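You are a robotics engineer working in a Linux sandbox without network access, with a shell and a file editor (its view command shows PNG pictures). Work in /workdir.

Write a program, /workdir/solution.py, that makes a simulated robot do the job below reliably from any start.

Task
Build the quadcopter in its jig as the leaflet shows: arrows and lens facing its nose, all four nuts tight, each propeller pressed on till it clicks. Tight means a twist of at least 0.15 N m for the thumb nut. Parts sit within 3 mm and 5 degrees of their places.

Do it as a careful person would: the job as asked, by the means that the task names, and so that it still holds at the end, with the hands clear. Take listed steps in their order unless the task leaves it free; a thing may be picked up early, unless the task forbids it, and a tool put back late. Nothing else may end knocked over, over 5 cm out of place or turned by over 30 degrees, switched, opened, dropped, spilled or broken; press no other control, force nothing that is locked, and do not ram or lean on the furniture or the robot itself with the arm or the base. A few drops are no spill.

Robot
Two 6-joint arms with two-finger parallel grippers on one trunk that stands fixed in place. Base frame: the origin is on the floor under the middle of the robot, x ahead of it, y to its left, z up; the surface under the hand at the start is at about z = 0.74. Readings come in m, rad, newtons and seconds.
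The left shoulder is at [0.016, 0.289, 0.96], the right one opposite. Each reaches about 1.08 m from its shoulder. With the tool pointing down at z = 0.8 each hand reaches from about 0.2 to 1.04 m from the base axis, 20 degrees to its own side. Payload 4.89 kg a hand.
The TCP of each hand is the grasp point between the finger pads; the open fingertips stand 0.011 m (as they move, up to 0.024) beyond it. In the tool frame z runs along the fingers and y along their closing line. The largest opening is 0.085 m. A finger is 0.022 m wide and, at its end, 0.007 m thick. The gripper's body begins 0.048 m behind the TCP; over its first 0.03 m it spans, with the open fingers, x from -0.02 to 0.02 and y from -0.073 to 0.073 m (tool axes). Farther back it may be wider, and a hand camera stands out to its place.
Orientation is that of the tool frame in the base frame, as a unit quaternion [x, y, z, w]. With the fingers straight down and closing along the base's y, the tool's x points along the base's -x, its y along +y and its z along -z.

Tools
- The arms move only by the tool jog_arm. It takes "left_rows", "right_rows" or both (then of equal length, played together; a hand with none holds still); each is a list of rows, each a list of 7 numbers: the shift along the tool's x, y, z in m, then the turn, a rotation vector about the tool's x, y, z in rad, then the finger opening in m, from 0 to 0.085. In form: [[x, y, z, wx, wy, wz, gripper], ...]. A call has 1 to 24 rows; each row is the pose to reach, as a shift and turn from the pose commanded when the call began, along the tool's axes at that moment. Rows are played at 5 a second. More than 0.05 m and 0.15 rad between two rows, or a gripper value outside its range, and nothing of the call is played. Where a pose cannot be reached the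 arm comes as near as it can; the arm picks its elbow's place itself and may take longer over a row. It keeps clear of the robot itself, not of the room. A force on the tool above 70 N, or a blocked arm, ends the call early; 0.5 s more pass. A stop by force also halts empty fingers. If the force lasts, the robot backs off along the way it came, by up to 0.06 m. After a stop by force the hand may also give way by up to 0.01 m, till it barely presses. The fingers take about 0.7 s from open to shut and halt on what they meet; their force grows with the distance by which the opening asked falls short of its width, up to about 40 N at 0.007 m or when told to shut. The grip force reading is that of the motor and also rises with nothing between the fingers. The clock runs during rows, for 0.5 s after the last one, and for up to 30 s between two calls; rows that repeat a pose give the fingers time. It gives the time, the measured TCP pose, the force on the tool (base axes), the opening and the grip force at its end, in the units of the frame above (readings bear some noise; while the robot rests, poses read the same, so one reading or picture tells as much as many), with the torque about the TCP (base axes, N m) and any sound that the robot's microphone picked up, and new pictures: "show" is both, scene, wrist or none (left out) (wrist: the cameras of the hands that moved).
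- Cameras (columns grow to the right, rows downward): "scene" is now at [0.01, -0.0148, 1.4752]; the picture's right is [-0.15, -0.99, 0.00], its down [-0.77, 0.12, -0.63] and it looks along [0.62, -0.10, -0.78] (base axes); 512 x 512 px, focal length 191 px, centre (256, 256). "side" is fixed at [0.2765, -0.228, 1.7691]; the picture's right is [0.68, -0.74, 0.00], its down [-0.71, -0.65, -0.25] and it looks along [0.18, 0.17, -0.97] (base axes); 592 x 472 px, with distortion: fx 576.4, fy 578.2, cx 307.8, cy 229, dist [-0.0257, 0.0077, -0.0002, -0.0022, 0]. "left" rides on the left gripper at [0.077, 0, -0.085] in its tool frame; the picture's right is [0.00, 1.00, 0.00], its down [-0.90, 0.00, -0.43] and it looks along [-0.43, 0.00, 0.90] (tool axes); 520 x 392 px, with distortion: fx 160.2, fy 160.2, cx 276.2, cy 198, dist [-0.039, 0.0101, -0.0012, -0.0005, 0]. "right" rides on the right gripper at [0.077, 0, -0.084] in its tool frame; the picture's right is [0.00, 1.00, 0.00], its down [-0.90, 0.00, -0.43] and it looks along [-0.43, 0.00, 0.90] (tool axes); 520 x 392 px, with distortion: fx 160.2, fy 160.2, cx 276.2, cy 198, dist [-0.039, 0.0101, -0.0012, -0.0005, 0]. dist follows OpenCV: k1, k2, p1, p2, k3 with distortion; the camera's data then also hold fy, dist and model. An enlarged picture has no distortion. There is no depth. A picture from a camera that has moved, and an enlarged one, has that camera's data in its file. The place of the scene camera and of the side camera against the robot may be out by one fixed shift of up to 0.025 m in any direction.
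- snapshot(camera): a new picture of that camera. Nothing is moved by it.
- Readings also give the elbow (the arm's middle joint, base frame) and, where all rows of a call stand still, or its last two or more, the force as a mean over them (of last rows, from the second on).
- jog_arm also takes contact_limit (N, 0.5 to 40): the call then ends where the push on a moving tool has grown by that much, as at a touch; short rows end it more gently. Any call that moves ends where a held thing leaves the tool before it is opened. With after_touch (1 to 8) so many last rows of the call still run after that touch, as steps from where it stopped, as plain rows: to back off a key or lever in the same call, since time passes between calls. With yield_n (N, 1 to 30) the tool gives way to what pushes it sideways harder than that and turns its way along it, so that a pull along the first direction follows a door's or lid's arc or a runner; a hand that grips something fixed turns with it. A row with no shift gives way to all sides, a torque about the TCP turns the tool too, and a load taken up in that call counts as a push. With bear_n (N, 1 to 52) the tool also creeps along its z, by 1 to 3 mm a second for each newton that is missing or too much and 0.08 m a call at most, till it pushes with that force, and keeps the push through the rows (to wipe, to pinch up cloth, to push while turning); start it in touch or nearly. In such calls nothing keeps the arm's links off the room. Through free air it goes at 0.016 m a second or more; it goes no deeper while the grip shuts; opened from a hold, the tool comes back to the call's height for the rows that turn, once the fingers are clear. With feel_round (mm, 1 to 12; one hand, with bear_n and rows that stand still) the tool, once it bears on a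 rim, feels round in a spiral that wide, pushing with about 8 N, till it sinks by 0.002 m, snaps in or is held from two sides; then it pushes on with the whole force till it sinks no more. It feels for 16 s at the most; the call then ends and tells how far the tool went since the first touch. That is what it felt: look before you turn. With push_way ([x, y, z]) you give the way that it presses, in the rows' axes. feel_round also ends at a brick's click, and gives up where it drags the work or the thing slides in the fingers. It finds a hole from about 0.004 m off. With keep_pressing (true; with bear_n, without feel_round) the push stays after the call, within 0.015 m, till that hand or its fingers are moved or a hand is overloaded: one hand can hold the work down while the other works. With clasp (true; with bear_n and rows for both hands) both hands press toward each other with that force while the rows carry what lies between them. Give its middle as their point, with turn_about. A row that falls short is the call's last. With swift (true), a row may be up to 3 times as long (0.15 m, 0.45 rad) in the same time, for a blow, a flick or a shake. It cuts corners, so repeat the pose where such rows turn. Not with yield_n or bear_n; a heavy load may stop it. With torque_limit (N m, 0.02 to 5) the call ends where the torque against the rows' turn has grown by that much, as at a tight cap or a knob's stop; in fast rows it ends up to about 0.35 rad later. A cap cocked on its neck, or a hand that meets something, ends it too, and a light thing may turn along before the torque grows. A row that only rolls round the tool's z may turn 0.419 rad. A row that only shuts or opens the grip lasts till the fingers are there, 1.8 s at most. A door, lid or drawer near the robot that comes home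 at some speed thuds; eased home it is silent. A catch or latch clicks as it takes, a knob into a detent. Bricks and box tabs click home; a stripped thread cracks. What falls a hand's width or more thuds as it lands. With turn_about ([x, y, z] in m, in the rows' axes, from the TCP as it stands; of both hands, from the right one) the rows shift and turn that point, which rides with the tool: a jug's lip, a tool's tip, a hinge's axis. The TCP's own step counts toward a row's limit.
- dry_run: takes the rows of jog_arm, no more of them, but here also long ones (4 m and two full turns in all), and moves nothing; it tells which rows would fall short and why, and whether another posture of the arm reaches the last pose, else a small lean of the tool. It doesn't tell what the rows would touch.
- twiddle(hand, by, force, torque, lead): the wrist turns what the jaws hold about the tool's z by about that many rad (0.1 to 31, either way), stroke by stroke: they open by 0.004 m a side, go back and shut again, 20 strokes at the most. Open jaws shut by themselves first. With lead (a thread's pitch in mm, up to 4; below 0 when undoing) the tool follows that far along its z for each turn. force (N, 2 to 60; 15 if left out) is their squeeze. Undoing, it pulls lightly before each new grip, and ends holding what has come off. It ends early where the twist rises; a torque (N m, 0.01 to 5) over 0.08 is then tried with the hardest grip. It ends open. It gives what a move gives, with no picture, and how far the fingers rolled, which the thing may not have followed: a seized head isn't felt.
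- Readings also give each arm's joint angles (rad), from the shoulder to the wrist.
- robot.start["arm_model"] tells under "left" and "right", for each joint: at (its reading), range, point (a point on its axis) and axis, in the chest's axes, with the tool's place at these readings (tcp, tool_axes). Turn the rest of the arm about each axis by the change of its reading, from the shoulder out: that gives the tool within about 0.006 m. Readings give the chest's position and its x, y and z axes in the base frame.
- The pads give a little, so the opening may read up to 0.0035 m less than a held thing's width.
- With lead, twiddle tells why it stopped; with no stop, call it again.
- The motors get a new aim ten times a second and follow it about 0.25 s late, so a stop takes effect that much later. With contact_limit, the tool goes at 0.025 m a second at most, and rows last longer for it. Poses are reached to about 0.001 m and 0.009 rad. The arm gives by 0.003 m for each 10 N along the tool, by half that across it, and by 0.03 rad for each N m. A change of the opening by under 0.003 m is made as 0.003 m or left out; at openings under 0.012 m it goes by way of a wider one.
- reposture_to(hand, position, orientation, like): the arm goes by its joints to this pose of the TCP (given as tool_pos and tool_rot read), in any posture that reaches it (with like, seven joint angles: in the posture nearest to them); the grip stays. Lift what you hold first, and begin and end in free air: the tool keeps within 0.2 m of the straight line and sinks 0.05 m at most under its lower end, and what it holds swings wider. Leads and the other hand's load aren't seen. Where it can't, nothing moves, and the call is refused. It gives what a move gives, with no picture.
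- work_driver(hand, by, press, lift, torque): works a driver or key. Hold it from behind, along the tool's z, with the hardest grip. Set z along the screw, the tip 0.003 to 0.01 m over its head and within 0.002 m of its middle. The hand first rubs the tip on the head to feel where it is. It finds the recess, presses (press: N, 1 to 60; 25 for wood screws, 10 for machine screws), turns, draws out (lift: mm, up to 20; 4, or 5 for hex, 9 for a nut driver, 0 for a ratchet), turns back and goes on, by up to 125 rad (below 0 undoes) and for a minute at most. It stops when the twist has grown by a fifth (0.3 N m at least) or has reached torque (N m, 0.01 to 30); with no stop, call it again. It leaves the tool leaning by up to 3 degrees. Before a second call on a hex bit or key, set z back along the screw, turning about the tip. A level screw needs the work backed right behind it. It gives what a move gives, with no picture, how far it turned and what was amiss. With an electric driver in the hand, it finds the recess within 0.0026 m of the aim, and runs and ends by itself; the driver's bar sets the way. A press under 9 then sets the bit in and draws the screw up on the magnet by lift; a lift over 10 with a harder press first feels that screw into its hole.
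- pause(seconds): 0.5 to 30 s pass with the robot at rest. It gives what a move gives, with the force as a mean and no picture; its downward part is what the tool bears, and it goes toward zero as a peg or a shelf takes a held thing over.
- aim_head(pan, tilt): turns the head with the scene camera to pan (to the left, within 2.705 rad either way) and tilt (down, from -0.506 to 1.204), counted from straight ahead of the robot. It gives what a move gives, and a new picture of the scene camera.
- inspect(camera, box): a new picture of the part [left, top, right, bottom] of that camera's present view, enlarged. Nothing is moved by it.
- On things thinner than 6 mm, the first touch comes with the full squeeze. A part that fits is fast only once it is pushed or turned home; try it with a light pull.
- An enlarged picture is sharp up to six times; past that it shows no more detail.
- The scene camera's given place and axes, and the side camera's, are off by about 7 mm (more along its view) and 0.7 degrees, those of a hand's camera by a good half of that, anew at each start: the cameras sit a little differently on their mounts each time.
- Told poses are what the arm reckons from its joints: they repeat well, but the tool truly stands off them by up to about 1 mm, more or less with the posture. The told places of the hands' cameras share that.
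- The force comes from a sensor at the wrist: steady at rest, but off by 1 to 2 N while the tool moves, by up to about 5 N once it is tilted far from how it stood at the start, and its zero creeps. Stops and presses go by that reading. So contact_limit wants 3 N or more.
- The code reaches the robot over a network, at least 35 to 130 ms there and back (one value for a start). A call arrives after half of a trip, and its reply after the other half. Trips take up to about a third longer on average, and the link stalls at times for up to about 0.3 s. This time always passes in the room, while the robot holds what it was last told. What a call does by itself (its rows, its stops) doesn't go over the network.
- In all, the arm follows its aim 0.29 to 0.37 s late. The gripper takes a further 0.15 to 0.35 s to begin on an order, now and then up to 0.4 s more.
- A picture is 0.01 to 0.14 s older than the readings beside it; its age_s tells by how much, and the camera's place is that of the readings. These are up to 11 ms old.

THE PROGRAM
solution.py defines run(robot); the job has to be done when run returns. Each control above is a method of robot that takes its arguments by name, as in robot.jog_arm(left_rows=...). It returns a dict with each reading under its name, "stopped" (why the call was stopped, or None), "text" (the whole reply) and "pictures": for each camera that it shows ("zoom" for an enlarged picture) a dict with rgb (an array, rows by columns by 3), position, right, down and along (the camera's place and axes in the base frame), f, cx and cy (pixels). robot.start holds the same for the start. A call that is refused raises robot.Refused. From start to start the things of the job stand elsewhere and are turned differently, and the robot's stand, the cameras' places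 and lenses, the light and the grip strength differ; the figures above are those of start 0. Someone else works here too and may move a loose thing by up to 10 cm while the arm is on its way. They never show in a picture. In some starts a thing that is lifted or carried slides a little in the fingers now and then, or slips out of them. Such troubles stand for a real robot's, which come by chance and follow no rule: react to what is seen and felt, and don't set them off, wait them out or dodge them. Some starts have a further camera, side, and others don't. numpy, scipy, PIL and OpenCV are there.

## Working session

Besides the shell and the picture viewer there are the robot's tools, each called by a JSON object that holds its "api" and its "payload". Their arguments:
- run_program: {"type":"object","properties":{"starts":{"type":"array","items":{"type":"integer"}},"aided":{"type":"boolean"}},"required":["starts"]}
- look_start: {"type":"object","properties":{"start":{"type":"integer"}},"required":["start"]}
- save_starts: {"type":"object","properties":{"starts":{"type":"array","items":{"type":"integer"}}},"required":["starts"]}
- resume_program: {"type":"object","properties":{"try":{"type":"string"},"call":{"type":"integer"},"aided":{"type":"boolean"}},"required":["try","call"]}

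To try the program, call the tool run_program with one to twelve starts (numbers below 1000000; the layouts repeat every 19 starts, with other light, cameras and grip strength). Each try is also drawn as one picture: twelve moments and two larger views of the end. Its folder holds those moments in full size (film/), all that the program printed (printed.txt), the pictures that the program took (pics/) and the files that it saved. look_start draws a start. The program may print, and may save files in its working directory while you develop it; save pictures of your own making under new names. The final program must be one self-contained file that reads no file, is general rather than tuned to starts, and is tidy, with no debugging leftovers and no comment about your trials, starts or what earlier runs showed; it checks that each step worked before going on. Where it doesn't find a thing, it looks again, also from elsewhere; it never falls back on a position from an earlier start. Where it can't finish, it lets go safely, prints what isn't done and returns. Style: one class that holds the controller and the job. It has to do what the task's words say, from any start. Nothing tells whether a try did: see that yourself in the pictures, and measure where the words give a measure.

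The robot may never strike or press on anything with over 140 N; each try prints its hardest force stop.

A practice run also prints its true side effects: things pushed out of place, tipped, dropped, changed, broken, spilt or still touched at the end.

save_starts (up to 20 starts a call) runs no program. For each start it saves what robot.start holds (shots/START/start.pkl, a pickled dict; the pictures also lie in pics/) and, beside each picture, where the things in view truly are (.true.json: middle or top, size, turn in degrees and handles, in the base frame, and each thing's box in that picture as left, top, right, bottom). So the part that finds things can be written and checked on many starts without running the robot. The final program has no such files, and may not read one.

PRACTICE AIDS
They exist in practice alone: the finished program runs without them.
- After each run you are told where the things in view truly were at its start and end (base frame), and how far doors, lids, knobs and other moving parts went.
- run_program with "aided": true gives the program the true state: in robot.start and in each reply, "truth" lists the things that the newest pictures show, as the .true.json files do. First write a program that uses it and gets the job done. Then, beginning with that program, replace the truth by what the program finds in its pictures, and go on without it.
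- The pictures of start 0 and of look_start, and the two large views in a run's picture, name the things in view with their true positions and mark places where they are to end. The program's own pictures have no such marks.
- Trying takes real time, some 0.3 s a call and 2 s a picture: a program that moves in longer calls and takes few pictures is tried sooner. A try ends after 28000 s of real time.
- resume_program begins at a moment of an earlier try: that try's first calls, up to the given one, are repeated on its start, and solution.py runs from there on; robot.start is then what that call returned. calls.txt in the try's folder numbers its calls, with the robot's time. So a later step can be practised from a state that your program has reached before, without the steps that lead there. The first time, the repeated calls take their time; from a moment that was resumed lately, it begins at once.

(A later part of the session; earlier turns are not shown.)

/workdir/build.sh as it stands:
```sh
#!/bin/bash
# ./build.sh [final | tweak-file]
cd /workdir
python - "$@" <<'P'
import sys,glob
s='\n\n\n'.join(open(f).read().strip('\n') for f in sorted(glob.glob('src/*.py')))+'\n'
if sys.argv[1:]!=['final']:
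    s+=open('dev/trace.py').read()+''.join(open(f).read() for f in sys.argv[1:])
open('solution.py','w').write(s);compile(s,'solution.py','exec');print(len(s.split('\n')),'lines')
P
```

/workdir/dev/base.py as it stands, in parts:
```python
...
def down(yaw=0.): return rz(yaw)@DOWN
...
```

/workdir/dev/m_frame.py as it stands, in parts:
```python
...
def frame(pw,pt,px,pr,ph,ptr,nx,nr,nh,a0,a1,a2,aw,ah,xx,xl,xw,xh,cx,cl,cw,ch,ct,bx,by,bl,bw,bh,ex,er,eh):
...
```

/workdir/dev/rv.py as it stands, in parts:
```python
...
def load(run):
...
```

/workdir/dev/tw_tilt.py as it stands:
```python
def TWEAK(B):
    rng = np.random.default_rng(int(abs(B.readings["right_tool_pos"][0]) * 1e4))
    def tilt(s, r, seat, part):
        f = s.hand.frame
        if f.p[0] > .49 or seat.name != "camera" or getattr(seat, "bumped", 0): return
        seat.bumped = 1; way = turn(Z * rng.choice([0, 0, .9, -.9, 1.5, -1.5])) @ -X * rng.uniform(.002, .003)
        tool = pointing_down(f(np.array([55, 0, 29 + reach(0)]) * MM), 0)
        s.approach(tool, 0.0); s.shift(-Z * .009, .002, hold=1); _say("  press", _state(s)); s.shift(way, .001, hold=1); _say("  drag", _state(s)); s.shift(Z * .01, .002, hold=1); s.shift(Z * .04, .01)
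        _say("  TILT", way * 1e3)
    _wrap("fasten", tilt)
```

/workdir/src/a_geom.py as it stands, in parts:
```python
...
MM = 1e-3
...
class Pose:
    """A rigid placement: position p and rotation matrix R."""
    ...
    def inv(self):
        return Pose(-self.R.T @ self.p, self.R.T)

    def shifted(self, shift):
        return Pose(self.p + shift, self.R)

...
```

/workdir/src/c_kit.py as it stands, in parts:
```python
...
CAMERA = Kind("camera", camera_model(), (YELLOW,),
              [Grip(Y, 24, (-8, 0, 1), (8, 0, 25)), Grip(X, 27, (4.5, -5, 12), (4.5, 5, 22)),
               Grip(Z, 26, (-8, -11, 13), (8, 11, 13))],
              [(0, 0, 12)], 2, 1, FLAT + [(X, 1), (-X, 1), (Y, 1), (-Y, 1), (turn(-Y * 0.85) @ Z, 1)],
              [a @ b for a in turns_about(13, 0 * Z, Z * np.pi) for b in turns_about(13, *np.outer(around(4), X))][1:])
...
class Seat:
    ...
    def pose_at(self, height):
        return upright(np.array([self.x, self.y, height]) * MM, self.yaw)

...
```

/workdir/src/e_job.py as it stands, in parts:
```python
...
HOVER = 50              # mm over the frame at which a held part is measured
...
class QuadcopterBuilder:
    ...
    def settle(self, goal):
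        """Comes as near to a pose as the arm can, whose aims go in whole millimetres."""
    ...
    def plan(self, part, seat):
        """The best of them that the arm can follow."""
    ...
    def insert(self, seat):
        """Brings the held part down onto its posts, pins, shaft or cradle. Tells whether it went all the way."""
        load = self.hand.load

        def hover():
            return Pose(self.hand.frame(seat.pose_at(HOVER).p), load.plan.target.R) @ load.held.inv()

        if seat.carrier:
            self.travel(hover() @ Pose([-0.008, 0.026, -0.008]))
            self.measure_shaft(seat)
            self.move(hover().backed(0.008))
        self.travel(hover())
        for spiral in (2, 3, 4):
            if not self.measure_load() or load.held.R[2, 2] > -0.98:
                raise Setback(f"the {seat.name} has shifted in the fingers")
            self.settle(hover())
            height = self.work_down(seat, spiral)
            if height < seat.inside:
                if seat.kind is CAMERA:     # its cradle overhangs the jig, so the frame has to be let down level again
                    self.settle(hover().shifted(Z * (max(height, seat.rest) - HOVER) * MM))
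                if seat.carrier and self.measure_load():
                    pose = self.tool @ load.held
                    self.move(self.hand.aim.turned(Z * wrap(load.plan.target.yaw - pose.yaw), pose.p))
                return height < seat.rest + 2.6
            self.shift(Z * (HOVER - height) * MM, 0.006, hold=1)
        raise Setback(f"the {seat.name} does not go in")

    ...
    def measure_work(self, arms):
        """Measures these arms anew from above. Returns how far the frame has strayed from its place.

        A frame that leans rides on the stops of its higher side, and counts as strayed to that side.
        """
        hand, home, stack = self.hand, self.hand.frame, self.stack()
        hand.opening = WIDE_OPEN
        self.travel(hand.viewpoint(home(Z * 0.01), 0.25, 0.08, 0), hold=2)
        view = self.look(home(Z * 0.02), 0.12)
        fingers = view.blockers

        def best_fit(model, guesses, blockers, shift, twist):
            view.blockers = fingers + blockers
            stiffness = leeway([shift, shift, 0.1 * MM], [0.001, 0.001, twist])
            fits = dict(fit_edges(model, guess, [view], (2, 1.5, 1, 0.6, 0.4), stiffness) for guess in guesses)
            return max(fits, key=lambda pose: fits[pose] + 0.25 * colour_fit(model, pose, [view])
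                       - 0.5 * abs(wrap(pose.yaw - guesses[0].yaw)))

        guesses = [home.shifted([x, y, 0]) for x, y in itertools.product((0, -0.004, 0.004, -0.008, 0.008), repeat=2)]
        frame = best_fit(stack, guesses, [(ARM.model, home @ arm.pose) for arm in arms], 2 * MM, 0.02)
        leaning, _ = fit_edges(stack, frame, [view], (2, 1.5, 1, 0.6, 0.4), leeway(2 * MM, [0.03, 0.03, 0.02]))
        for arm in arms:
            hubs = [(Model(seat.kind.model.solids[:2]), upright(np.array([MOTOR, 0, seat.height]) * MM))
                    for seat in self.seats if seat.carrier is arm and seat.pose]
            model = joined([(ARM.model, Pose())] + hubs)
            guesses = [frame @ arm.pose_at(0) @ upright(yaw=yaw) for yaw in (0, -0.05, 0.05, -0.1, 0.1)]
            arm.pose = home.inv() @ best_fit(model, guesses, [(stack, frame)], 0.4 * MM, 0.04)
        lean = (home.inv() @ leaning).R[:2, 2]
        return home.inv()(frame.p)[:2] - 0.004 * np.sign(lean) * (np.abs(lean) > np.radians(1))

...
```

```bash
cd /workdir; python - <<'E'
import sys; sys.path.insert(0,'dev'); from ed import *
sub(J,"(np.abs(lean) > np.radians(1))","(np.abs(lean) > 0.02)")
sub(J,'''        def hover():
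            return Pose(self.hand.frame(seat.pose_at(HOVER).p), load.plan.target.R) @ load.held.inv()
''','''        def hover(height=HOVER):
            return Pose(self.hand.frame(seat.pose_at(height).p), load.plan.target.R) @ load.held.inv()
''')
sub(J,'''                if seat.kind is CAMERA:     # its cradle overhangs the jig, so the frame has to be let down level again
                    self.settle(hover().shifted(Z * (max(height, seat.rest) - HOVER) * MM))
''','''                if seat.kind is CAMERA:
                    # A push on the cradle lifts the frame's tail: draw it clear of the rear stops and let it down.
                    self.settle(hover(max(height, seat.rest)).shifted(self.hand.frame.R[:, 0] * MM))
''')
E
./build.sh dev/tw_tilt.py; sed -n '84,124p' dev/trace.py | cut -c1-220
```

```text
2255 lines
_wrap('measure_load', _load, lambda s, **k: setattr(_T, 'held', s.hand.load.held))
_wrap('settle', lambda s, r, goal: _say('  settle miss', s.tool.step_to(goal)[:3] * 1e3))
_wrap('lower', lambda s, h, seat: _say('  lowered to %.1f (rest %.1f)' % (h, seat.rest), _state(s)))
_wrap('measure_shaft', _shaft)
def _work(s, strayed, arms):
    sw = [1e3 * a.pose_at(0).inv()(a.pose(X * MOTOR * MM))[1] for a in arms]
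    _say('  WORK', s.hand.name[0], strayed[:2] * 1e3, np.array(sw))
    if max(np.abs([*sw, *strayed * 1e3])) > 1.5 or all(x.pose for x in s.seats): _shot(_T.last, [(s.stack(), s.hand.frame.shifted(np.r_[strayed, 0]))] + [(ARM.model, s.hand.frame @ a.pose) for a in arms], 'work')
_wrap('measure_work', _work); _wrap('pinch', lambda s, r, *a: _say('  PINCH')); _wrap('push_frame', lambda s, r, *a: _say('  PUSH')); _wrap('handiest')
_wrap('accept', _exam); _wrap('set_down', lambda s, r, t: _say('  set down', _pt(s.loose[-1])))
def _rec(s):
    _say('RECOVER; last located', _pt(_T.found)); _shot(_T.last, [(_T.found.kind.model, _T.found.pose)], 'fail')
_wrap('recover', None, _rec)
for _n in ('play', 'approach', 'carry', 'grip', 'fasten', 'insert', 'make_room', 'stand_to_see', 'put_aside', 'rise'): _wrap(_n)
def run(robot):
    _T.log = open('log.txt', 'w'); t0 = _time.time()
    _T.B = B = QuadcopterBuilder(robot)
    if 'TWEAK' in globals(): TWEAK(B)
    try: B.build()
    except BaseException:
        _say(_tb.format_exc()); print(_tb.format_exc()[-600:])
    finally:
        _say('END real %.0f s' % (_time.time() - t0)); _pickle.dump(_T.views, open('views.pkl', 'wb')); _T.log.close()
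```

{"api": "run_program", "payload": {"starts": [266,262,278,264,260,261,263,265,267,268,269,270]}}

```text
start 266: the program ran to its end; ended at 1778 s after 755 calls; force stops 0; side effects: none; picture: runs/022_start266/film.png
truly, at the start (base frame, m): motor arm middle [0.402, 0.131, 0.778], turned -90.0 degrees; spacer sleeve middle [0.494, -0.04, 0.766], turned 149.0 degrees; motor arm middle [0.454, 0.131, 0.778], turned -90.0 degrees; spacer sleeve middle [0.694, 0.16, 0.752], turned -63.0 degrees; motor arm middle [0.506, 0.131, 0.778], turned -90.0 degrees; spacer sleeve middle [0.685, 0.001, 0.752], turned -56.0 degrees; motor arm middle [0.558, 0.131, 0.778], turned -90.0 degrees; spacer sleeve middle [0.683, 0.072, 0.752], turned 150.0 degrees; speed controller middle [0.407, -0.262, 0.761], turned -73.0 degrees; flight controller middle [0.634, -0.19, 0.762], turned 38.0 degrees; flight camera middle [0.689, -0.388, 0.753], turned 52.0 degrees; top plate middle [0.605, -0.4, 0.767], turned -90.0 degrees; thumb nut middle [0.336, -0.241, 0.747], turned -122.0 degrees; push-on propeller middle [0.392, -0.376, 0.77], turned -90.0 degrees; thumb nut middle [0.471, 0.039, 0.761], turned -77.0 degrees; push-on propeller middle [0.432, -0.376, 0.77], turned -90.0 degrees
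truly, at the end (base frame, m): motor arm middle [0.448, -0.058, 0.784], turned 136.0 degrees; spacer sleeve middle [0.538, -0.092, 0.786], turned 130.0 degrees; motor arm middle [0.449, -0.182, 0.784], turned -134.0 degrees; spacer sleeve middle [0.484, -0.093, 0.786], turned -77.0 degrees; motor arm middle [0.572, -0.058, 0.784], turned 45.0 degrees; spacer sleeve middle [0.537, -0.147, 0.786], turned -132.0 degrees; motor arm middle [0.573, -0.182, 0.784], turned -45.0 degrees; spacer sleeve middle [0.483, -0.147, 0.786], turned -170.0 degrees; speed controller middle [0.51, -0.119, 0.774], turned -90.0 degrees; flight controller middle [0.51, -0.12, 0.784], turned -90.0 degrees; flight camera middle [0.57, -0.119, 0.78], turned -90.0 degrees; top plate middle [0.51, -0.119, 0.804], turned -90.0 degrees; thumb nut middle [0.483, -0.146, 0.808], turned -145.0 degrees; push-on propeller middle [0.418, -0.028, 0.802], turned -44.0 degrees; thumb nut middle [0.537, -0.093, 0.808], turned -110.0 degrees; push-on propeller middle [0.42, -0.212, 0.802], turned 45.0 degrees
The quadcopter is built.

start 262: the program ran to its end; ended at 1849 s after 805 calls; force stops 0; side effects: none; picture: runs/022_start262/film.png
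truly, at the start (base frame, m): motor arm middle [0.402, 0.281, 0.778], turned -90.0 degrees; spacer sleeve middle [0.47, 0.199, 0.766], turned -141.0 degrees; motor arm middle [0.454, 0.281, 0.778], turned -90.0 degrees; spacer sleeve middle [0.68, 0.337, 0.746], turned 96.0 degrees; motor arm middle [0.506, 0.281, 0.778], turned -90.0 degrees; spacer sleeve middle [0.687, -0.042, 0.752], turned -70.0 degrees; motor arm middle [0.558, 0.281, 0.778], turned -90.0 degrees; spacer sleeve middle [0.664, 0.172, 0.766], turned 148.0 degrees; speed controller middle [0.578, -0.34, 0.755], turned 23.0 degrees; flight controller middle [0.663, -0.093, 0.757], turned -9.0 degrees; flight camera middle [0.614, -0.109, 0.767], turned -78.0 degrees; top plate middle [0.605, -0.25, 0.767], turned -90.0 degrees; thumb nut middle [0.335, 0.279, 0.747], turned 178.0 degrees; push-on propeller middle [0.392, -0.226, 0.77], turned -90.0 degrees; thumb nut middle [0.356, 0.21, 0.761], turned -177.0 degrees; push-on propeller middle [0.432, -0.226, 0.77], turned -90.0 degrees
truly, at the end (base frame, m): motor arm middle [0.448, 0.092, 0.784], turned 136.0 degrees; spacer sleeve middle [0.538, 0.003, 0.786], turned -139.0 degrees; motor arm middle [0.449, -0.031, 0.784], turned -134.0 degrees; spacer sleeve middle [0.483, 0.057, 0.786], turned -95.0 degrees; motor arm middle [0.572, 0.092, 0.784], turned 45.0 degrees; spacer sleeve middle [0.538, 0.058, 0.786], turned -56.0 degrees; motor arm middle [0.573, -0.031, 0.784], turned -45.0 degrees; spacer sleeve middle [0.483, 0.004, 0.786], turned 164.0 degrees; speed controller middle [0.51, 0.031, 0.774], turned -90.0 degrees; flight controller middle [0.51, 0.03, 0.784], turned -90.0 degrees; flight camera middle [0.571, 0.031, 0.78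], turned -90.0 degrees; top plate middle [0.51, 0.03, 0.804], turned -90.0 degrees; thumb nut middle [0.483, 0.057, 0.808], turned 141.0 degrees; push-on propeller middle [0.418, 0.121, 0.802], turned -45.0 degrees; thumb nut middle [0.483, 0.003, 0.808], turned 147.0 degrees; push-on propeller middle [0.42, -0.062, 0.802], turned -136.0 degrees
Setback: the fingers met something beside the part
The quadcopter is built.

start 278: the program ran to its end; ended at 2201 s after 1026 calls; force stops 0; side effects: none; picture: runs/022_start278/film.png
truly, at the start (base frame, m): motor arm middle [0.302, 0.131, 0.778], turned -90.0 degrees; spacer sleeve middle [0.578, 0.183, 0.746], turned -91.0 degrees; motor arm middle [0.354, 0.131, 0.778], turned -90.0 degrees; spacer sleeve middle [0.549, -0.023, 0.766], turned 36.0 degrees; motor arm middle [0.406, 0.131, 0.778], turned -90.0 degrees; spacer sleeve middle [0.577, -0.056, 0.752], turned 25.0 degrees; motor arm middle [0.458, 0.131, 0.778], turned -90.0 degrees; spacer sleeve middle [0.501, 0.042, 0.766], turned -48.0 degrees; speed controller middle [0.441, -0.247, 0.761], turned -96.0 degrees; flight controller middle [0.577, -0.301, 0.756], turned -66.0 degrees; flight camera middle [0.529, -0.185, 0.767], turned -1.0 degrees; top plate middle [0.505, -0.4, 0.767], turned -90.0 degrees; thumb nut middle [0.283, 0.03, 0.761], turned 134.0 degrees; push-on propeller middle [0.292, -0.376, 0.77], turned -90.0 degrees; thumb nut middle [0.245, -0.311, 0.749], turned -127.0 degrees; push-on propeller middle [0.332, -0.376, 0.77], turned -90.0 degrees
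truly, at the end (base frame, m): motor arm middle [0.349, -0.058, 0.784], turned 135.0 degrees; spacer sleeve middle [0.383, -0.093, 0.786], turned -88.0 degrees; motor arm middle [0.348, -0.181, 0.784], turned -135.0 degrees; spacer sleeve middle [0.438, -0.093, 0.786], turned 36.0 degrees; motor arm middle [0.473, -0.059, 0.784], turned 44.0 degrees; spacer sleeve middle [0.437, -0.147, 0.786], turned -22.0 degrees; motor arm middle [0.472, -0.182, 0.784], turned -45.0 degrees; spacer sleeve middle [0.382, -0.147, 0.786], turned -47.0 degrees; speed controller middle [0.41, -0.12, 0.774], turned -91.0 degrees; flight controller middle [0.41, -0.12, 0.784], turned -91.0 degrees; flight camera middle [0.47, -0.121, 0.78], turned -91.0 degrees; top plate middle [0.411, -0.12, 0.804], turned -91.0 degrees; thumb nut middle [0.438, -0.093, 0.808], turned 70.0 degrees; push-on propeller middle [0.502, -0.212, 0.802], turned -45.0 degrees; thumb nut middle [0.384, -0.093, 0.808], turned 68.0 degrees; push-on propeller middle [0.503, -0.029, 0.802], turned 44.0 degrees
The quadcopter is built.

start 264: the program ran to its end; ended at 2061 s after 980 calls; force stops 0; side effects: none; picture: runs/022_start264/film.png
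truly, at the start (base frame, m): motor arm middle [0.352, 0.331, 0.778], turned -90.0 degrees; spacer sleeve middle [0.609, 0.412, 0.766], turned -108.0 degrees; motor arm middle [0.404, 0.331, 0.778], turned -90.0 degrees; spacer sleeve middle [0.632, 0.142, 0.746], turned -89.0 degrees; motor arm middle [0.456, 0.331, 0.778], turned -90.0 degrees; spacer sleeve middle [0.597, 0.217, 0.766], turned -12.0 degrees; motor arm middle [0.508, 0.331, 0.778], turned -90.0 degrees; spacer sleeve middle [0.671, 0.324, 0.752], turned 13.0 degrees; speed controller middle [0.489, -0.046, 0.761], turned -153.0 degrees; flight controller middle [0.613, 0.074, 0.756], turned 87.0 degrees; flight camera middle [0.67, -0.048, 0.753], turned -56.0 degrees; top plate middle [0.555, -0.2, 0.767], turned -90.0 degrees; thumb nut middle [0.288, 0.17, 0.747], turned -118.0 degrees; push-on propeller middle [0.342, -0.176, 0.77], turned -90.0 degrees; thumb nut middle [0.294, -0.082, 0.747], turned -138.0 degrees; push-on propeller middle [0.382, -0.176, 0.77], turned -90.0 degrees
truly, at the end (base frame, m): motor arm middle [0.399, 0.142, 0.784], turned 135.0 degrees; spacer sleeve middle [0.434, 0.108, 0.786], turned -140.0 degrees; motor arm middle [0.398, 0.019, 0.784], turned -135.0 degrees; spacer sleeve middle [0.488, 0.106, 0.786], turned 159.0 degrees; motor arm middle [0.523, 0.141, 0.784], turned 44.0 degrees; spacer sleeve middle [0.487, 0.052, 0.786], turned -12.0 degrees; motor arm middle [0.522, 0.018, 0.784], turned -45.0 degrees; spacer sleeve middle [0.432, 0.053, 0.786], turned 11.0 degrees; speed controller middle [0.46, 0.08, 0.774], turned -91.0 degrees; flight controller middle [0.46, 0.08, 0.784], turned -91.0 degrees; flight camera middle [0.52, 0.079, 0.78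], turned -91.0 degrees; top plate middle [0.46, 0.08, 0.804], turned -91.0 degrees; thumb nut middle [0.433, 0.107, 0.808], turned -156.0 degrees; push-on propeller middle [0.369, 0.172, 0.802], turned -45.0 degrees; thumb nut middle [0.487, 0.053, 0.808], turned -166.0 degrees; push-on propeller middle [0.368, -0.012, 0.802], turned -136.0 degrees
Setback: the camera is no longer where it was
The quadcopter is built.

start 260: the program ran to its end; ended at 1737 s after 706 calls; force stops 0; side effects: none; picture: runs/022_start260/film.png
truly, at the start (base frame, m): motor arm middle [0.402, 0.131, 0.778], turned -90.0 degrees; spacer sleeve middle [0.537, 0.048, 0.766], turned 159.0 degrees; motor arm middle [0.454, 0.131, 0.778], turned -90.0 degrees; spacer sleeve middle [0.684, 0.182, 0.752], turned 28.0 degrees; motor arm middle [0.506, 0.131, 0.778], turned -90.0 degrees; spacer sleeve middle [0.68, -0.023, 0.752], turned 6.0 degrees; motor arm middle [0.558, 0.131, 0.778], turned -90.0 degrees; spacer sleeve middle [0.679, -0.09, 0.752], turned 135.0 degrees; speed controller middle [0.476, -0.223, 0.761], turned 59.0 degrees; flight controller middle [0.671, -0.164, 0.76], turned -133.0 degrees; flight camera middle [0.591, 0.02, 0.767], turned 12.0 degrees; top plate middle [0.605, -0.4, 0.767], turned -90.0 degrees; thumb nut middle [0.589, -0.248, 0.761], turned 156.0 degrees; push-on propeller middle [0.392, -0.376, 0.77], turned -90.0 degrees; thumb nut middle [0.342, -0.265, 0.747], turned 144.0 degrees; push-on propeller middle [0.432, -0.376, 0.77], turned -90.0 degrees
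truly, at the end (base frame, m): motor arm middle [0.449, -0.057, 0.784], turned 135.0 degrees; spacer sleeve middle [0.538, -0.093, 0.786], turned 159.0 degrees; motor arm middle [0.448, -0.18, 0.784], turned -135.0 degrees; spacer sleeve middle [0.484, -0.092, 0.786], turned 31.0 degrees; motor arm middle [0.573, -0.058, 0.784], turned 45.0 degrees; spacer sleeve middle [0.483, -0.146, 0.786], turned 6.0 degrees; motor arm middle [0.572, -0.182, 0.784], turned -45.0 degrees; spacer sleeve middle [0.537, -0.147, 0.786], turned 90.0 degrees; speed controller middle [0.51, -0.12, 0.774], turned -91.0 degrees; flight controller middle [0.51, -0.12, 0.784], turned -91.0 degrees; flight camera middle [0.571, -0.12, 0.78], turned -91.0 degrees; top plate middle [0.51, -0.12, 0.804], turned -91.0 degrees; thumb nut middle [0.537, -0.147, 0.808], turned 75.0 degrees; push-on propeller middle [0.419, -0.027, 0.802], turned -45.0 degrees; thumb nut middle [0.484, -0.092, 0.808], turned 97.0 degrees; push-on propeller middle [0.418, -0.21, 0.802], turned 45.0 degrees
The quadcopter is built.

start 261: the program ran to its end; ended at 1818 s after 777 calls; force stops 0; side effects: none; picture: runs/022_start261/film.png
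truly, at the start (base frame, m): motor arm middle [0.352, 0.281, 0.778], turned -90.0 degrees; spacer sleeve middle [0.582, 0.362, 0.766], turned -153.0 degrees; motor arm middle [0.404, 0.281, 0.778], turned -90.0 degrees; spacer sleeve middle [0.541, 0.152, 0.766], turned 111.0 degrees; motor arm middle [0.456, 0.281, 0.778], turned -90.0 degrees; spacer sleeve middle [0.628, 0.337, 0.746], turned -88.0 degrees; motor arm middle [0.508, 0.281, 0.778], turned -90.0 degrees; spacer sleeve middle [0.604, 0.261, 0.766], turned 94.0 degrees; speed controller middle [0.433, 0.126, 0.761], turned -136.0 degrees; flight controller middle [0.639, -0.22, 0.752], turned 68.0 degrees; flight camera middle [0.585, -0.024, 0.767], turned -15.0 degrees; top plate middle [0.555, -0.25, 0.767], turned -90.0 degrees; thumb nut middle [0.279, -0.089, 0.747], turned -30.0 degrees; push-on propeller middle [0.342, -0.226, 0.77], turned -90.0 degrees; thumb nut middle [0.498, -0.137, 0.761], turned 129.0 degrees; push-on propeller middle [0.382, -0.226, 0.77], turned -90.0 degrees
truly, at the end (base frame, m): motor arm middle [0.399, 0.092, 0.784], turned 136.0 degrees; spacer sleeve middle [0.433, 0.058, 0.786], turned -167.0 degrees; motor arm middle [0.398, -0.031, 0.784], turned -136.0 degrees; spacer sleeve middle [0.488, 0.057, 0.786], turned 112.0 degrees; motor arm middle [0.522, 0.092, 0.784], turned 46.0 degrees; spacer sleeve middle [0.433, 0.003, 0.786], turned -53.0 degrees; motor arm middle [0.522, -0.032, 0.784], turned -46.0 degrees; spacer sleeve middle [0.487, 0.003, 0.786], turned 96.0 degrees; speed controller middle [0.461, 0.03, 0.774], turned -90.0 degrees; flight controller middle [0.461, 0.03, 0.784], turned -90.0 degrees; flight camera middle [0.521, 0.03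, 0.78], turned -91.0 degrees; top plate middle [0.461, 0.03, 0.804], turned -91.0 degrees; thumb nut middle [0.487, 0.003, 0.808], turned -62.0 degrees; push-on propeller middle [0.368, 0.122, 0.802], turned -44.0 degrees; thumb nut middle [0.488, 0.057, 0.808], turned 94.0 degrees; push-on propeller middle [0.368, -0.06, 0.802], turned -136.0 degrees
The quadcopter is built.

start 263: the program ran to its end; ended at 1981 s after 899 calls; force stops 0; side effects: none; picture: runs/022_start263/film.png
truly, at the start (base frame, m): motor arm middle [0.302, 0.231, 0.778], turned -90.0 degrees; spacer sleeve middle [0.421, 0.352, 0.752], turned -169.0 degrees; motor arm middle [0.354, 0.231, 0.778], turned -90.0 degrees; spacer sleeve middle [0.542, 0.081, 0.766], turned 173.0 degrees; motor arm middle [0.406, 0.231, 0.778], turned -90.0 degrees; spacer sleeve middle [0.591, 0.166, 0.752], turned 106.0 degrees; motor arm middle [0.458, 0.231, 0.778], turned -90.0 degrees; spacer sleeve middle [0.493, 0.046, 0.766], turned 15.0 degrees; speed controller middle [0.346, -0.148, 0.761], turned -153.0 degrees; flight controller middle [0.566, -0.155, 0.757], turned 112.0 degrees; flight camera middle [0.521, -0.091, 0.767], turned -104.0 degrees; top plate middle [0.505, -0.3, 0.767], turned -90.0 degrees; thumb nut middle [0.313, 0.096, 0.761], turned 142.0 degrees; push-on propeller middle [0.292, -0.276, 0.77], turned -90.0 degrees; thumb nut middle [0.227, 0.027, 0.747], turned 112.0 degrees; push-on propeller middle [0.332, -0.276, 0.77], turned -90.0 degrees
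truly, at the end (base frame, m): motor arm middle [0.349, 0.042, 0.784], turned 136.0 degrees; spacer sleeve middle [0.384, 0.008, 0.786], turned 85.0 degrees; motor arm middle [0.472, -0.081, 0.784], turned -44.0 degrees; spacer sleeve middle [0.438, -0.047, 0.786], turned 158.0 degrees; motor arm middle [0.472, 0.042, 0.784], turned 45.0 degrees; spacer sleeve middle [0.383, -0.047, 0.786], turned 145.0 degrees; motor arm middle [0.348, -0.081, 0.784], turned -136.0 degrees; spacer sleeve middle [0.437, 0.007, 0.786], turned 38.0 degrees; speed controller middle [0.41, -0.019, 0.774], turned -90.0 degrees; flight controller middle [0.411, -0.019, 0.784], turned -90.0 degrees; flight camera middle [0.471, -0.02, 0.78], turned -90.0 degrees; top plate middle [0.411, -0.02, 0.804], turned -90.0 degrees; thumb nut middle [0.383, -0.046, 0.808], turned 85.0 degrees; push-on propeller middle [0.318, 0.072, 0.802], turned -45.0 degrees; thumb nut middle [0.438, 0.007, 0.808], turned 77.0 degrees; push-on propeller middle [0.318, -0.111, 0.802], turned -135.0 degrees
Setback: the thumb nut is no longer where it was
Setback: the motor arm slipped out of the fingers
Setback: the motor arm slipped out of the fingers
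Setback: the top plate slipped out of the fingers
The quadcopter is built.

start 265: the program ran to its end; ended at 1196 s after 810 calls; force stops 0; side effects: none; picture: runs/022_start265/film.png
truly, at the start (base frame, m): motor arm middle [0.352, 0.231, 0.778], turned -90.0 degrees; spacer sleeve middle [0.557, 0.338, 0.752], turned -32.0 degrees; motor arm middle [0.404, 0.231, 0.778], turned -90.0 degrees; spacer sleeve middle [0.63, 0.092, 0.752], turned -130.0 degrees; motor arm middle [0.456, 0.231, 0.778], turned -90.0 degrees; spacer sleeve middle [0.575, 0.055, 0.766], turned 136.0 degrees; motor arm middle [0.508, 0.231, 0.778], turned -90.0 degrees; spacer sleeve middle [0.623, 0.054, 0.752], turned -16.0 degrees; speed controller middle [0.331, -0.033, 0.761], turned -29.0 degrees; flight controller middle [0.562, 0.111, 0.762], turned -74.0 degrees; flight camera middle [0.637, -0.027, 0.752], turned -135.0 degrees; top plate middle [0.555, -0.3, 0.767], turned -90.0 degrees; thumb nut middle [0.293, -0.289, 0.747], turned 121.0 degrees; push-on propeller middle [0.342, -0.276, 0.77], turned -90.0 degrees; thumb nut middle [0.386, -0.129, 0.761], turned -143.0 degrees; push-on propeller middle [0.382, -0.276, 0.77], turned -90.0 degrees
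truly, at the end (base frame, m): motor arm middle [0.398, 0.042, 0.784], turned 135.0 degrees; spacer sleeve middle [0.557, 0.338, 0.752], turned -32.0 degrees; motor arm middle [0.398, -0.082, 0.784], turned -134.0 degrees; spacer sleeve middle [0.63, 0.092, 0.752], turned -130.0 degrees; motor arm middle [0.522, -0.082, 0.784], turned -45.0 degrees; spacer sleeve middle [0.603, -0.079, 0.766], turned -180.0 degrees; motor arm middle [0.522, 0.042, 0.784], turned 46.0 degrees; spacer sleeve middle [0.623, 0.054, 0.752], turned -16.0 degrees; speed controller middle [0.286, -0.109, 0.751], turned -45.0 degrees; flight controller middle [0.456, 0.083, 0.762], turned -90.0 degrees; flight camera middle [0.637, -0.027, 0.752], turned -135.0 degrees; top plate middle [0.555, -0.3, 0.767], turned -90.0 degrees; thumb nut middle [0.293, -0.289, 0.747], turned 121.0 degrees; push-on propeller middle [0.342, -0.276, 0.77], turned -90.0 degrees; thumb nut middle [0.424, -0.13, 0.761], turned -120.0 degrees; push-on propeller middle [0.382, -0.276, 0.77], turned -90.0 degrees
Setback: the thumb nut is no longer where it was
Setback: the motor arm is no longer where it was
Setback: the motor arm was not gripped squarely
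Setback: the thumb nut is no longer where it was
Setback: the motor arm was not gripped squarely
Setback: the speed controller slipped out of the fingers
Setback: the speed controller cannot be reached
Setback: the speed controller cannot be reached
Setback: the speed controller cannot be reached
Setback: the speed controller cannot be reached
Setback: the thumb nut was not gripped squarely
Setback: the speed controller cannot be reached
Setback: the speed controller cannot be reached
Setback: the speed controller cannot be reached
Setback: the speed controller is no longer where it was
Setback: the speed controller cannot be reached
Setback: the speed controller cannot be reached
Setback: the speed controller cannot be reached
Setback: the speed controller was not gripped squarely
Setback: the speed controller is no longer where it was
Setback: the thumb nut was not gripped squarely
Setback: the speed controller was not gripped squarely
Setback: the speed controller cannot be reached
Setback: the speed controller cannot be reached
Stopped: the speed controller cannot be reached
Not done: speed controller, flight controller, camera, front left sleeve, front right sleeve, rear right sleeve, rear left sleeve, top plate, front left nut, front right nut, rear right nut, rear left nut, front left propeller, front right propeller, rear right propeller, rear left propeller, squaring it up in the jig

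start 267: the program ran to its end; ended at 2084 s after 1006 calls; force stops 0; side effects: none; picture: runs/022_start267/film.png
truly, at the start (base frame, m): motor arm middle [0.352, 0.231, 0.778], turned -90.0 degrees; spacer sleeve middle [0.292, 0.239, 0.752], turned 44.0 degrees; motor arm middle [0.404, 0.231, 0.778], turned -90.0 degrees; spacer sleeve middle [0.59, 0.144, 0.766], turned -21.0 degrees; motor arm middle [0.456, 0.231, 0.778], turned -90.0 degrees; spacer sleeve middle [0.553, -0.012, 0.766], turned -45.0 degrees; motor arm middle [0.508, 0.231, 0.778], turned -90.0 degrees; spacer sleeve middle [0.605, -0.141, 0.766], turned -69.0 degrees; speed controller middle [0.531, -0.395, 0.754], turned -138.0 degrees; flight controller middle [0.607, -0.074, 0.762], turned -77.0 degrees; flight camera middle [0.672, 0.056, 0.753], turned -58.0 degrees; top plate middle [0.555, -0.3, 0.767], turned -90.0 degrees; thumb nut middle [0.29, -0.279, 0.75], turned -89.0 degrees; push-on propeller middle [0.342, -0.276, 0.77], turned -90.0 degrees; thumb nut middle [0.379, 0.031, 0.761], turned 135.0 degrees; push-on propeller middle [0.382, -0.276, 0.77], turned -90.0 degrees
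truly, at the end (base frame, m): motor arm middle [0.522, -0.082, 0.784], turned -46.0 degrees; spacer sleeve middle [0.433, -0.047, 0.786], turned 50.0 degrees; motor arm middle [0.522, 0.043, 0.784], turned 46.0 degrees; spacer sleeve middle [0.488, -0.046, 0.786], turned 9.0 degrees; motor arm middle [0.399, -0.081, 0.784], turned -135.0 degrees; spacer sleeve middle [0.487, 0.008, 0.786], turned -29.0 degrees; motor arm middle [0.398, 0.042, 0.784], turned 136.0 degrees; spacer sleeve middle [0.433, 0.008, 0.786], turned -99.0 degrees; speed controller middle [0.46, -0.019, 0.774], turned -90.0 degrees; flight controller middle [0.46, -0.019, 0.784], turned -90.0 degrees; flight camera middle [0.52, -0.019, 0.78], turned -90.0 degrees; top plate middle [0.46, -0.02, 0.804], turned -90.0 degrees; thumb nut middle [0.487, -0.046, 0.808], turned -131.0 degrees; push-on propeller middle [0.368, 0.072, 0.802], turned -45.0 degrees; thumb nut middle [0.433, -0.046, 0.808], turned 142.0 degrees; push-on propeller middle [0.369, -0.111, 0.802], turned -136.0 degrees
Setback: the motor arm slipped out of the fingers
Setback: the motor arm slipped out of the fingers
Setback: the sleeve is no longer where it was
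Setback: the top plate slipped out of the fingers
Setback: the orange propeller slipped out of the fingers
The quadcopter is built.

start 268: the program ran to its end; ended at 1804 s after 768 calls; force stops 0; side effects: none; picture: runs/022_start268/film.png
truly, at the start (base frame, m): motor arm middle [0.402, 0.281, 0.778], turned -90.0 degrees; spacer sleeve middle [0.587, 0.404, 0.752], turned -112.0 degrees; motor arm middle [0.454, 0.281, 0.778], turned -90.0 degrees; spacer sleeve middle [0.685, 0.268, 0.752], turned -88.0 degrees; motor arm middle [0.506, 0.281, 0.778], turned -90.0 degrees; spacer sleeve middle [0.676, 0.031, 0.752], turned 56.0 degrees; motor arm middle [0.558, 0.281, 0.778], turned -90.0 degrees; spacer sleeve middle [0.66, 0.192, 0.766], turned -152.0 degrees; speed controller middle [0.567, -0.066, 0.761], turned -146.0 degrees; flight controller middle [0.676, -0.115, 0.756], turned 140.0 degrees; flight camera middle [0.624, 0.065, 0.767], turned 75.0 degrees; top plate middle [0.605, -0.25, 0.767], turned -90.0 degrees; thumb nut middle [0.357, 0.336, 0.761], turned 150.0 degrees; push-on propeller middle [0.392, -0.226, 0.77], turned -90.0 degrees; thumb nut middle [0.339, -0.09, 0.747], turned 75.0 degrees; push-on propeller middle [0.432, -0.226, 0.77], turned -90.0 degrees
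truly, at the end (base frame, m): motor arm middle [0.448, 0.093, 0.784], turned 135.0 degrees; spacer sleeve middle [0.483, 0.058, 0.786], turned 159.0 degrees; motor arm middle [0.448, -0.031, 0.784], turned -135.0 degrees; spacer sleeve middle [0.537, 0.004, 0.786], turned -100.0 degrees; motor arm middle [0.572, -0.031, 0.784], turned -45.0 degrees; spacer sleeve middle [0.537, 0.058, 0.786], turned 115.0 degrees; motor arm middle [0.572, 0.092, 0.784], turned 45.0 degrees; spacer sleeve middle [0.483, 0.003, 0.786], turned -134.0 degrees; speed controller middle [0.51, 0.031, 0.774], turned -90.0 degrees; flight controller middle [0.51, 0.031, 0.784], turned -90.0 degrees; flight camera middle [0.57, 0.031, 0.78], turned -90.0 degrees; top plate middle [0.511, 0.031, 0.804], turned -90.0 degrees; thumb nut middle [0.483, 0.058, 0.808], turned 111.0 degrees; push-on propeller middle [0.418, 0.122, 0.802], turned -44.0 degrees; thumb nut middle [0.537, 0.004, 0.808], turned 40.0 degrees; push-on propeller middle [0.418, -0.061, 0.802], turned -135.0 degrees
The quadcopter is built.

start 269: the program ran to its end; ended at 2077 s after 952 calls; force stops 0; side effects: none; picture: runs/022_start269/film.png
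truly, at the start (base frame, m): motor arm middle [0.402, 0.181, 0.778], turned -90.0 degrees; spacer sleeve middle [0.563, 0.287, 0.752], turned -28.0 degrees; motor arm middle [0.454, 0.181, 0.778], turned -90.0 degrees; spacer sleeve middle [0.683, 0.201, 0.746], turned -97.0 degrees; motor arm middle [0.506, 0.181, 0.778], turned -90.0 degrees; spacer sleeve middle [0.6, -0.109, 0.766], turned -83.0 degrees; motor arm middle [0.558, 0.181, 0.778], turned -90.0 degrees; spacer sleeve middle [0.674, -0.173, 0.752], turned 62.0 degrees; speed controller middle [0.582, -0.27, 0.761], turned -92.0 degrees; flight controller middle [0.697, -0.356, 0.748], turned -119.0 degrees; flight camera middle [0.604, 0.059, 0.767], turned -153.0 degrees; top plate middle [0.605, -0.35, 0.767], turned -90.0 degrees; thumb nut middle [0.437, -0.181, 0.761], turned 73.0 degrees; push-on propeller middle [0.392, -0.326, 0.77], turned -90.0 degrees; thumb nut middle [0.372, -0.176, 0.761], turned -38.0 degrees; push-on propeller middle [0.432, -0.326, 0.77], turned -90.0 degrees
truly, at the end (base frame, m): motor arm middle [0.449, -0.131, 0.784], turned -134.0 degrees; spacer sleeve middle [0.537, -0.043, 0.786], turned 3.0 degrees; motor arm middle [0.572, -0.132, 0.784], turned -45.0 degrees; spacer sleeve middle [0.483, -0.043, 0.786], turned -7.0 degrees; motor arm middle [0.572, -0.008, 0.784], turned 45.0 degrees; spacer sleeve middle [0.537, -0.097, 0.786], turned -75.0 degrees; motor arm middle [0.448, -0.008, 0.784], turned 135.0 degrees; spacer sleeve middle [0.483, -0.096, 0.786], turned 56.0 degrees; speed controller middle [0.51, -0.07, 0.774], turned -91.0 degrees; flight controller middle [0.51, -0.07, 0.784], turned -91.0 degrees; flight camera middle [0.57, -0.071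, 0.78], turned -91.0 degrees; top plate middle [0.51, -0.07, 0.804], turned -90.0 degrees; thumb nut middle [0.537, -0.097, 0.808], turned 43.0 degrees; push-on propeller middle [0.418, 0.022, 0.802], turned -45.0 degrees; thumb nut middle [0.484, -0.042, 0.808], turned -77.0 degrees; push-on propeller middle [0.419, -0.162, 0.802], turned -135.0 degrees
Setback: the front right arm has shifted in the fingers
The quadcopter is built.

start 270: the program ran to its end; ended at 1927 s after 844 calls; force stops 0; side effects: none; picture: runs/022_start270/film.png
truly, at the start (base frame, m): motor arm middle [0.352, 0.131, 0.778], turned -90.0 degrees; spacer sleeve middle [0.602, 0.248, 0.752], turned -26.0 degrees; motor arm middle [0.404, 0.131, 0.778], turned -90.0 degrees; spacer sleeve middle [0.611, -0.021, 0.766], turned 175.0 degrees; motor arm middle [0.456, 0.131, 0.778], turned -90.0 degrees; spacer sleeve middle [0.573, 0.003, 0.766], turned -142.0 degrees; motor arm middle [0.508, 0.131, 0.778], turned -90.0 degrees; spacer sleeve middle [0.63, -0.258, 0.752], turned 17.0 degrees; speed controller middle [0.5, -0.255, 0.761], turned 97.0 degrees; flight controller middle [0.613, -0.185, 0.762], turned 130.0 degrees; flight camera middle [0.665, 0.155, 0.753], turned -23.0 degrees; top plate middle [0.555, -0.4, 0.767], turned -90.0 degrees; thumb nut middle [0.379, -0.165, 0.761], turned 36.0 degrees; push-on propeller middle [0.342, -0.376, 0.77], turned -90.0 degrees; thumb nut middle [0.357, 0.002, 0.761], turned 168.0 degrees; push-on propeller middle [0.382, -0.376, 0.77], turned -90.0 degrees
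truly, at the end (base frame, m): motor arm middle [0.398, -0.058, 0.784], turned 135.0 degrees; spacer sleeve middle [0.433, -0.147, 0.786], turned -52.0 degrees; motor arm middle [0.398, -0.181, 0.784], turned -135.0 degrees; spacer sleeve middle [0.486, -0.147, 0.786], turned 175.0 degrees; motor arm middle [0.522, -0.181, 0.784], turned -44.0 degrees; spacer sleeve middle [0.487, -0.093, 0.786], turned 173.0 degrees; motor arm middle [0.522, -0.058, 0.784], turned 45.0 degrees; spacer sleeve middle [0.433, -0.092, 0.786], turned 0.0 degrees; speed controller middle [0.46, -0.12, 0.774], turned -91.0 degrees; flight controller middle [0.46, -0.12, 0.784], turned -91.0 degrees; flight camera middle [0.52, -0.12, 0.78], turned -91.0 degrees; top plate middle [0.46, -0.12, 0.804], turned -90.0 degrees; thumb nut middle [0.487, -0.147, 0.808], turned -16.0 degrees; push-on propeller middle [0.369, -0.027, 0.802], turned -45.0 degrees; thumb nut middle [0.433, -0.147, 0.808], turned 132.0 degrees; push-on propeller middle [0.368, -0.211, 0.802], turned 45.0 degrees
Setback: the thumb nut is no longer where it was
The quadcopter is built.
```

```bash
cd /workdir; for r in runs/022_start*; do echo -n "${r: -3}: "; grep -E "TILT|PUSH|WORK" $r/log.txt | awk '/TILT/{printf "T "} /PUSH/{printf "P "} /WORK/{gsub(/[][]/," "); if ($5>1.8||$5<-1.8||$6>1.8||$6<-1.8) printf "(%s %s %s) ",$2,$5,$6}'; echo; done; grep -n "slipped" runs/022_start265/log.txt | cut -c1-150
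```

```text
260: 
261: T 
262: 
263: T 
264: T 
265: 
266: (c355 0.3 -3.4) P 
267: T 
268: 
269: 
270: T (c344 -3.9 0.2) P 
278: T (c302 -4. 0.3) P 
199: 550.2 c386  !! SETBACK in play : the speed controller slipped out of the fingers
```

```bash
cd /workdir; awk '/== speed/{c++} c>=1' runs/022_start265/log.txt | grep -v "WORK\|settle\|reloc [12]\|^ *[0-9.]* c[0-9]* *#.*dry_run" | cut -c8-175 | head -64
```

```text
c366  == speed controller
c368    chose left speed controller [-129.1 -12.2 -12.8] tilt 0.0 yaw 60.6 c0.85 s0.64 l0.11
c373    identify [-204.5  -23.    -5.1] no: top plate [-221.0 -4.9 8.3] tilt 179.9 yaw -90.4 c0.40 s0.31 l0.13
c374    plan cost 2.2 fit w22 open 31 tilt 0 head -0.51 tip [0.  0.  9.5] -> [0.0 0.0 0.0] tilt 0.0 yaw -0.0 tilt 0 head -1.57
c377    plan cost 2.2 fit w22 open 31 tilt 0 head -0.51 tip [0.  0.  9.5] -> [0.0 0.0 0.0] tilt 0.0 yaw -0.0 tilt 0 head -1.57
c384    gripped d [ 0.3 -0.6  0. ] [ 0.  -0.  -0.2] own c0.91 s0.58 F[ 0.4 -0.4 -0.2] w22.0 g28
c386     # jog_arm {} stopped in row 11 (left hand): the held thing left the tool; the commanded pose is now the measured one tip z 88.0 F[ 0.4 -0.5 -0.2] w14.0 g0
c386  !! SETBACK in play : the speed controller slipped out of the fingers
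c386  RECOVER; last located speed controller [-129.3 -13.1 -13.2] tilt 0.1 yaw 60.6 c0.91 s0.60 l0.16
c390    identify [-69.7 -12.3  -5.1] speed controller [-70.7 -12.6 2.7] tilt 170.5 yaw -167.2 c0.87 s0.40 l0.00
c390  == speed controller
c392    chose left speed controller [-70.7 -12.6 2.7] tilt 170.5 yaw -167.2 c0.87 s0.40 l0.00
c397    plan cost 65.9 MAT w41 open 46 tilt 10 head 0.23 tip [-6.8  0.   9.6] -> [-155.9 -89.4 2.0] tilt 179.9 yaw 0.0 tilt 10 head -0.00
c401    plan cost 61.9 MAT w41 open 46 tilt 20 head -2.91 tip [0.  6.9 9.3] -> [-155.9 -89.4 2.0] tilt 179.9 yaw -45.0 tilt 7 head -2.36
c404    reloc 3 speed controller [-70.7 -12.8 4.6] tilt 168.6 yaw -77.2 c0.87 s0.53 l0.00
c405    plan cost 61.9 MAT w41 open 46 tilt 20 head -2.91 tip [0.  6.8 9.4] -> [-155.9 -89.4 2.0] tilt 179.9 yaw -45.0 tilt 9 head -2.36
c408    reloc 4 speed controller [-70.7 -12.7 4.5] tilt 168.5 yaw -77.2 c0.87 s0.52 l0.00
c409    plan cost 61.9 MAT w41 open 46 tilt 20 head -2.91 tip [0.  6.8 9.4] -> [-155.9 -89.4 2.0] tilt 179.9 yaw -45.0 tilt 9 head -2.36
c415    gripped d [-0.3  0.6  0. ] [-0.2 -0.9  0.4] own c0.87 s0.50 F[ 0.6 -0.5 -0.3] w40.8 g29
c419     # jog_arm {'contact_limit': 4} stopped in row 10 (left hand): touch tip z -8.7 F[ 0.7 -0.2  0.2] w40.8 g28
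c421    set down speed controller [-155.9 -88.6 1.3] tilt 179.6 yaw -44.9 c0.87 s0.52 l0.00
c421  == speed controller
c423    chose right speed controller [-155.9 -88.6 1.3] tilt 179.6 yaw -44.9 c0.87 s0.52 l0.00
c429    identify [-215.6  -67.1   -5.5] no: top plate [70.9 -223.6 12.3] tilt 179.9 yaw -90.1 c0.39 s0.42 l0.96
c430    plan cost 54.2 MAT w41 open 50 tilt 55 head 2.35 tip [2.9 0.  5.9] -> [124.3 146.9 3.8] tilt 70.0 yaw 22.8 tilt 55 head 1.96
c433    plan None
c436    reloc 3 speed controller [88.8 -168.4 -4.2] tilt 147.7 yaw -40.4 c0.85 s0.55 l0.00
c436    plan None
c436    plan None
c436  !! SETBACK in make_room : the speed controller cannot be reached
c436  RECOVER; last located speed controller [88.8 -168.4 -4.2] tilt 147.7 yaw -40.4 c0.85 s0.55 l0.00
c441    identify [-35.7   4.5  -5.5] thumb nut [-2.4 -46.7 -3.4] tilt 90.1 yaw -138.2 c0.80 s0.27 l0.00
c442    identify [-238.9  -73.6   -5.5] no: top plate [73.3 -236.4 11.0] tilt 179.9 yaw -73.7 c0.13 s0.22 l0.16
c442  == speed controller
c444    chose right speed controller [88.8 -168.4 -4.2] tilt 147.7 yaw -40.4 c0.85 s0.55 l0.00
c449    identify [-218.3  -67.    -5.5] no: top plate [67.0 -225.7 7.9] tilt 179.9 yaw -90.1 c0.41 s0.45 l1.00
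c450    plan cost 34.4 MAT w41 open 46 tilt 55 head 0.45 tip [3.1 0.  2.3] -> [-23.2 -180.0 2.7] tilt 60.0 yaw 0.2 tilt 40 head 1.57
c453    plan None
c456    reloc 3 speed controller [89.1 -168.4 -3.9] tilt 147.5 yaw 39.7 c0.85 s0.52 l0.00
c456    plan None
c456    plan None
c456  !! SETBACK in make_room : the speed controller cannot be reached
c456  RECOVER; last located speed controller [89.1 -168.4 -3.9] tilt 147.5 yaw 39.7 c0.85 s0.52 l0.00
c461    identify [-35.    5.1  -5.5] thumb nut [4.1 -52.0 7.3] tilt 52.4 yaw 91.4 c0.85 s0.37 l0.01
c462    identify [-247.9  -76.9   -5.5] no: top plate [79.1 -243.9 8.6] tilt 179.9 yaw -15.9 c0.13 s0.22 l0.50
c462  == speed controller
c464    chose left speed controller [89.1 -168.4 -3.9] tilt 147.5 yaw 39.7 c0.85 s0.52 l0.00
c470    identify [-219.5  -62.9   -5.1] no: top plate [-226.3 -66.0 7.4] tilt 179.9 yaw 90.0 c0.35 s0.41 l0.91
c471    plan cost 33.3 MAT w41 open 50 tilt 47 head -2.66 tip [ 0.  -3.3  6.7] -> [-179.9 24.5 2.1] tilt 54.3 yaw 0.0 tilt 55 head -1.57
c474    plan None
c477    reloc 3 speed controller [-168.7 -89.0 -4.5] tilt 147.4 yaw -50.2 c0.85 s0.46 l0.00
c477    plan None
c477    plan None
c477  !! SETBACK in make_room : the speed controller cannot be reached
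c477  RECOVER; last located speed controller [-168.7 -89.0 -4.5] tilt 147.4 yaw -50.2 c0.85 s0.46 l0.00
c482    identify [-250.4  -73.8   -5.1] no: top plate [-249.3 -62.9 -3.8] tilt 0.1 yaw 121.5 c0.05 s0.15 l0.08
c482  == speed controller
c484    chose right speed controller [-168.7 -89.0 -4.5] tilt 147.4 yaw -50.2 c0.85 s0.46 l0.00
c490    identify [-218.2  -67.7   -5.5] no: top plate [67.5 -225.8 6.7] tilt 179.9 yaw -0.1 c0.40 s0.45 l1.00
c491    plan cost 34.5 MAT w41 open 46 tilt 55 head 0.45 tip [-3.   0.   2.3] -> [-23.2 -180.0 2.8] tilt 60.3 yaw -179.8 tilt 40 head 1.57
c494    plan None
c497    reloc 3 speed controller [89.0 -168.5 -4.5] tilt 147.6 yaw -40.4 c0.86 s0.52 l0.00
c497    plan None
c497    plan None
```

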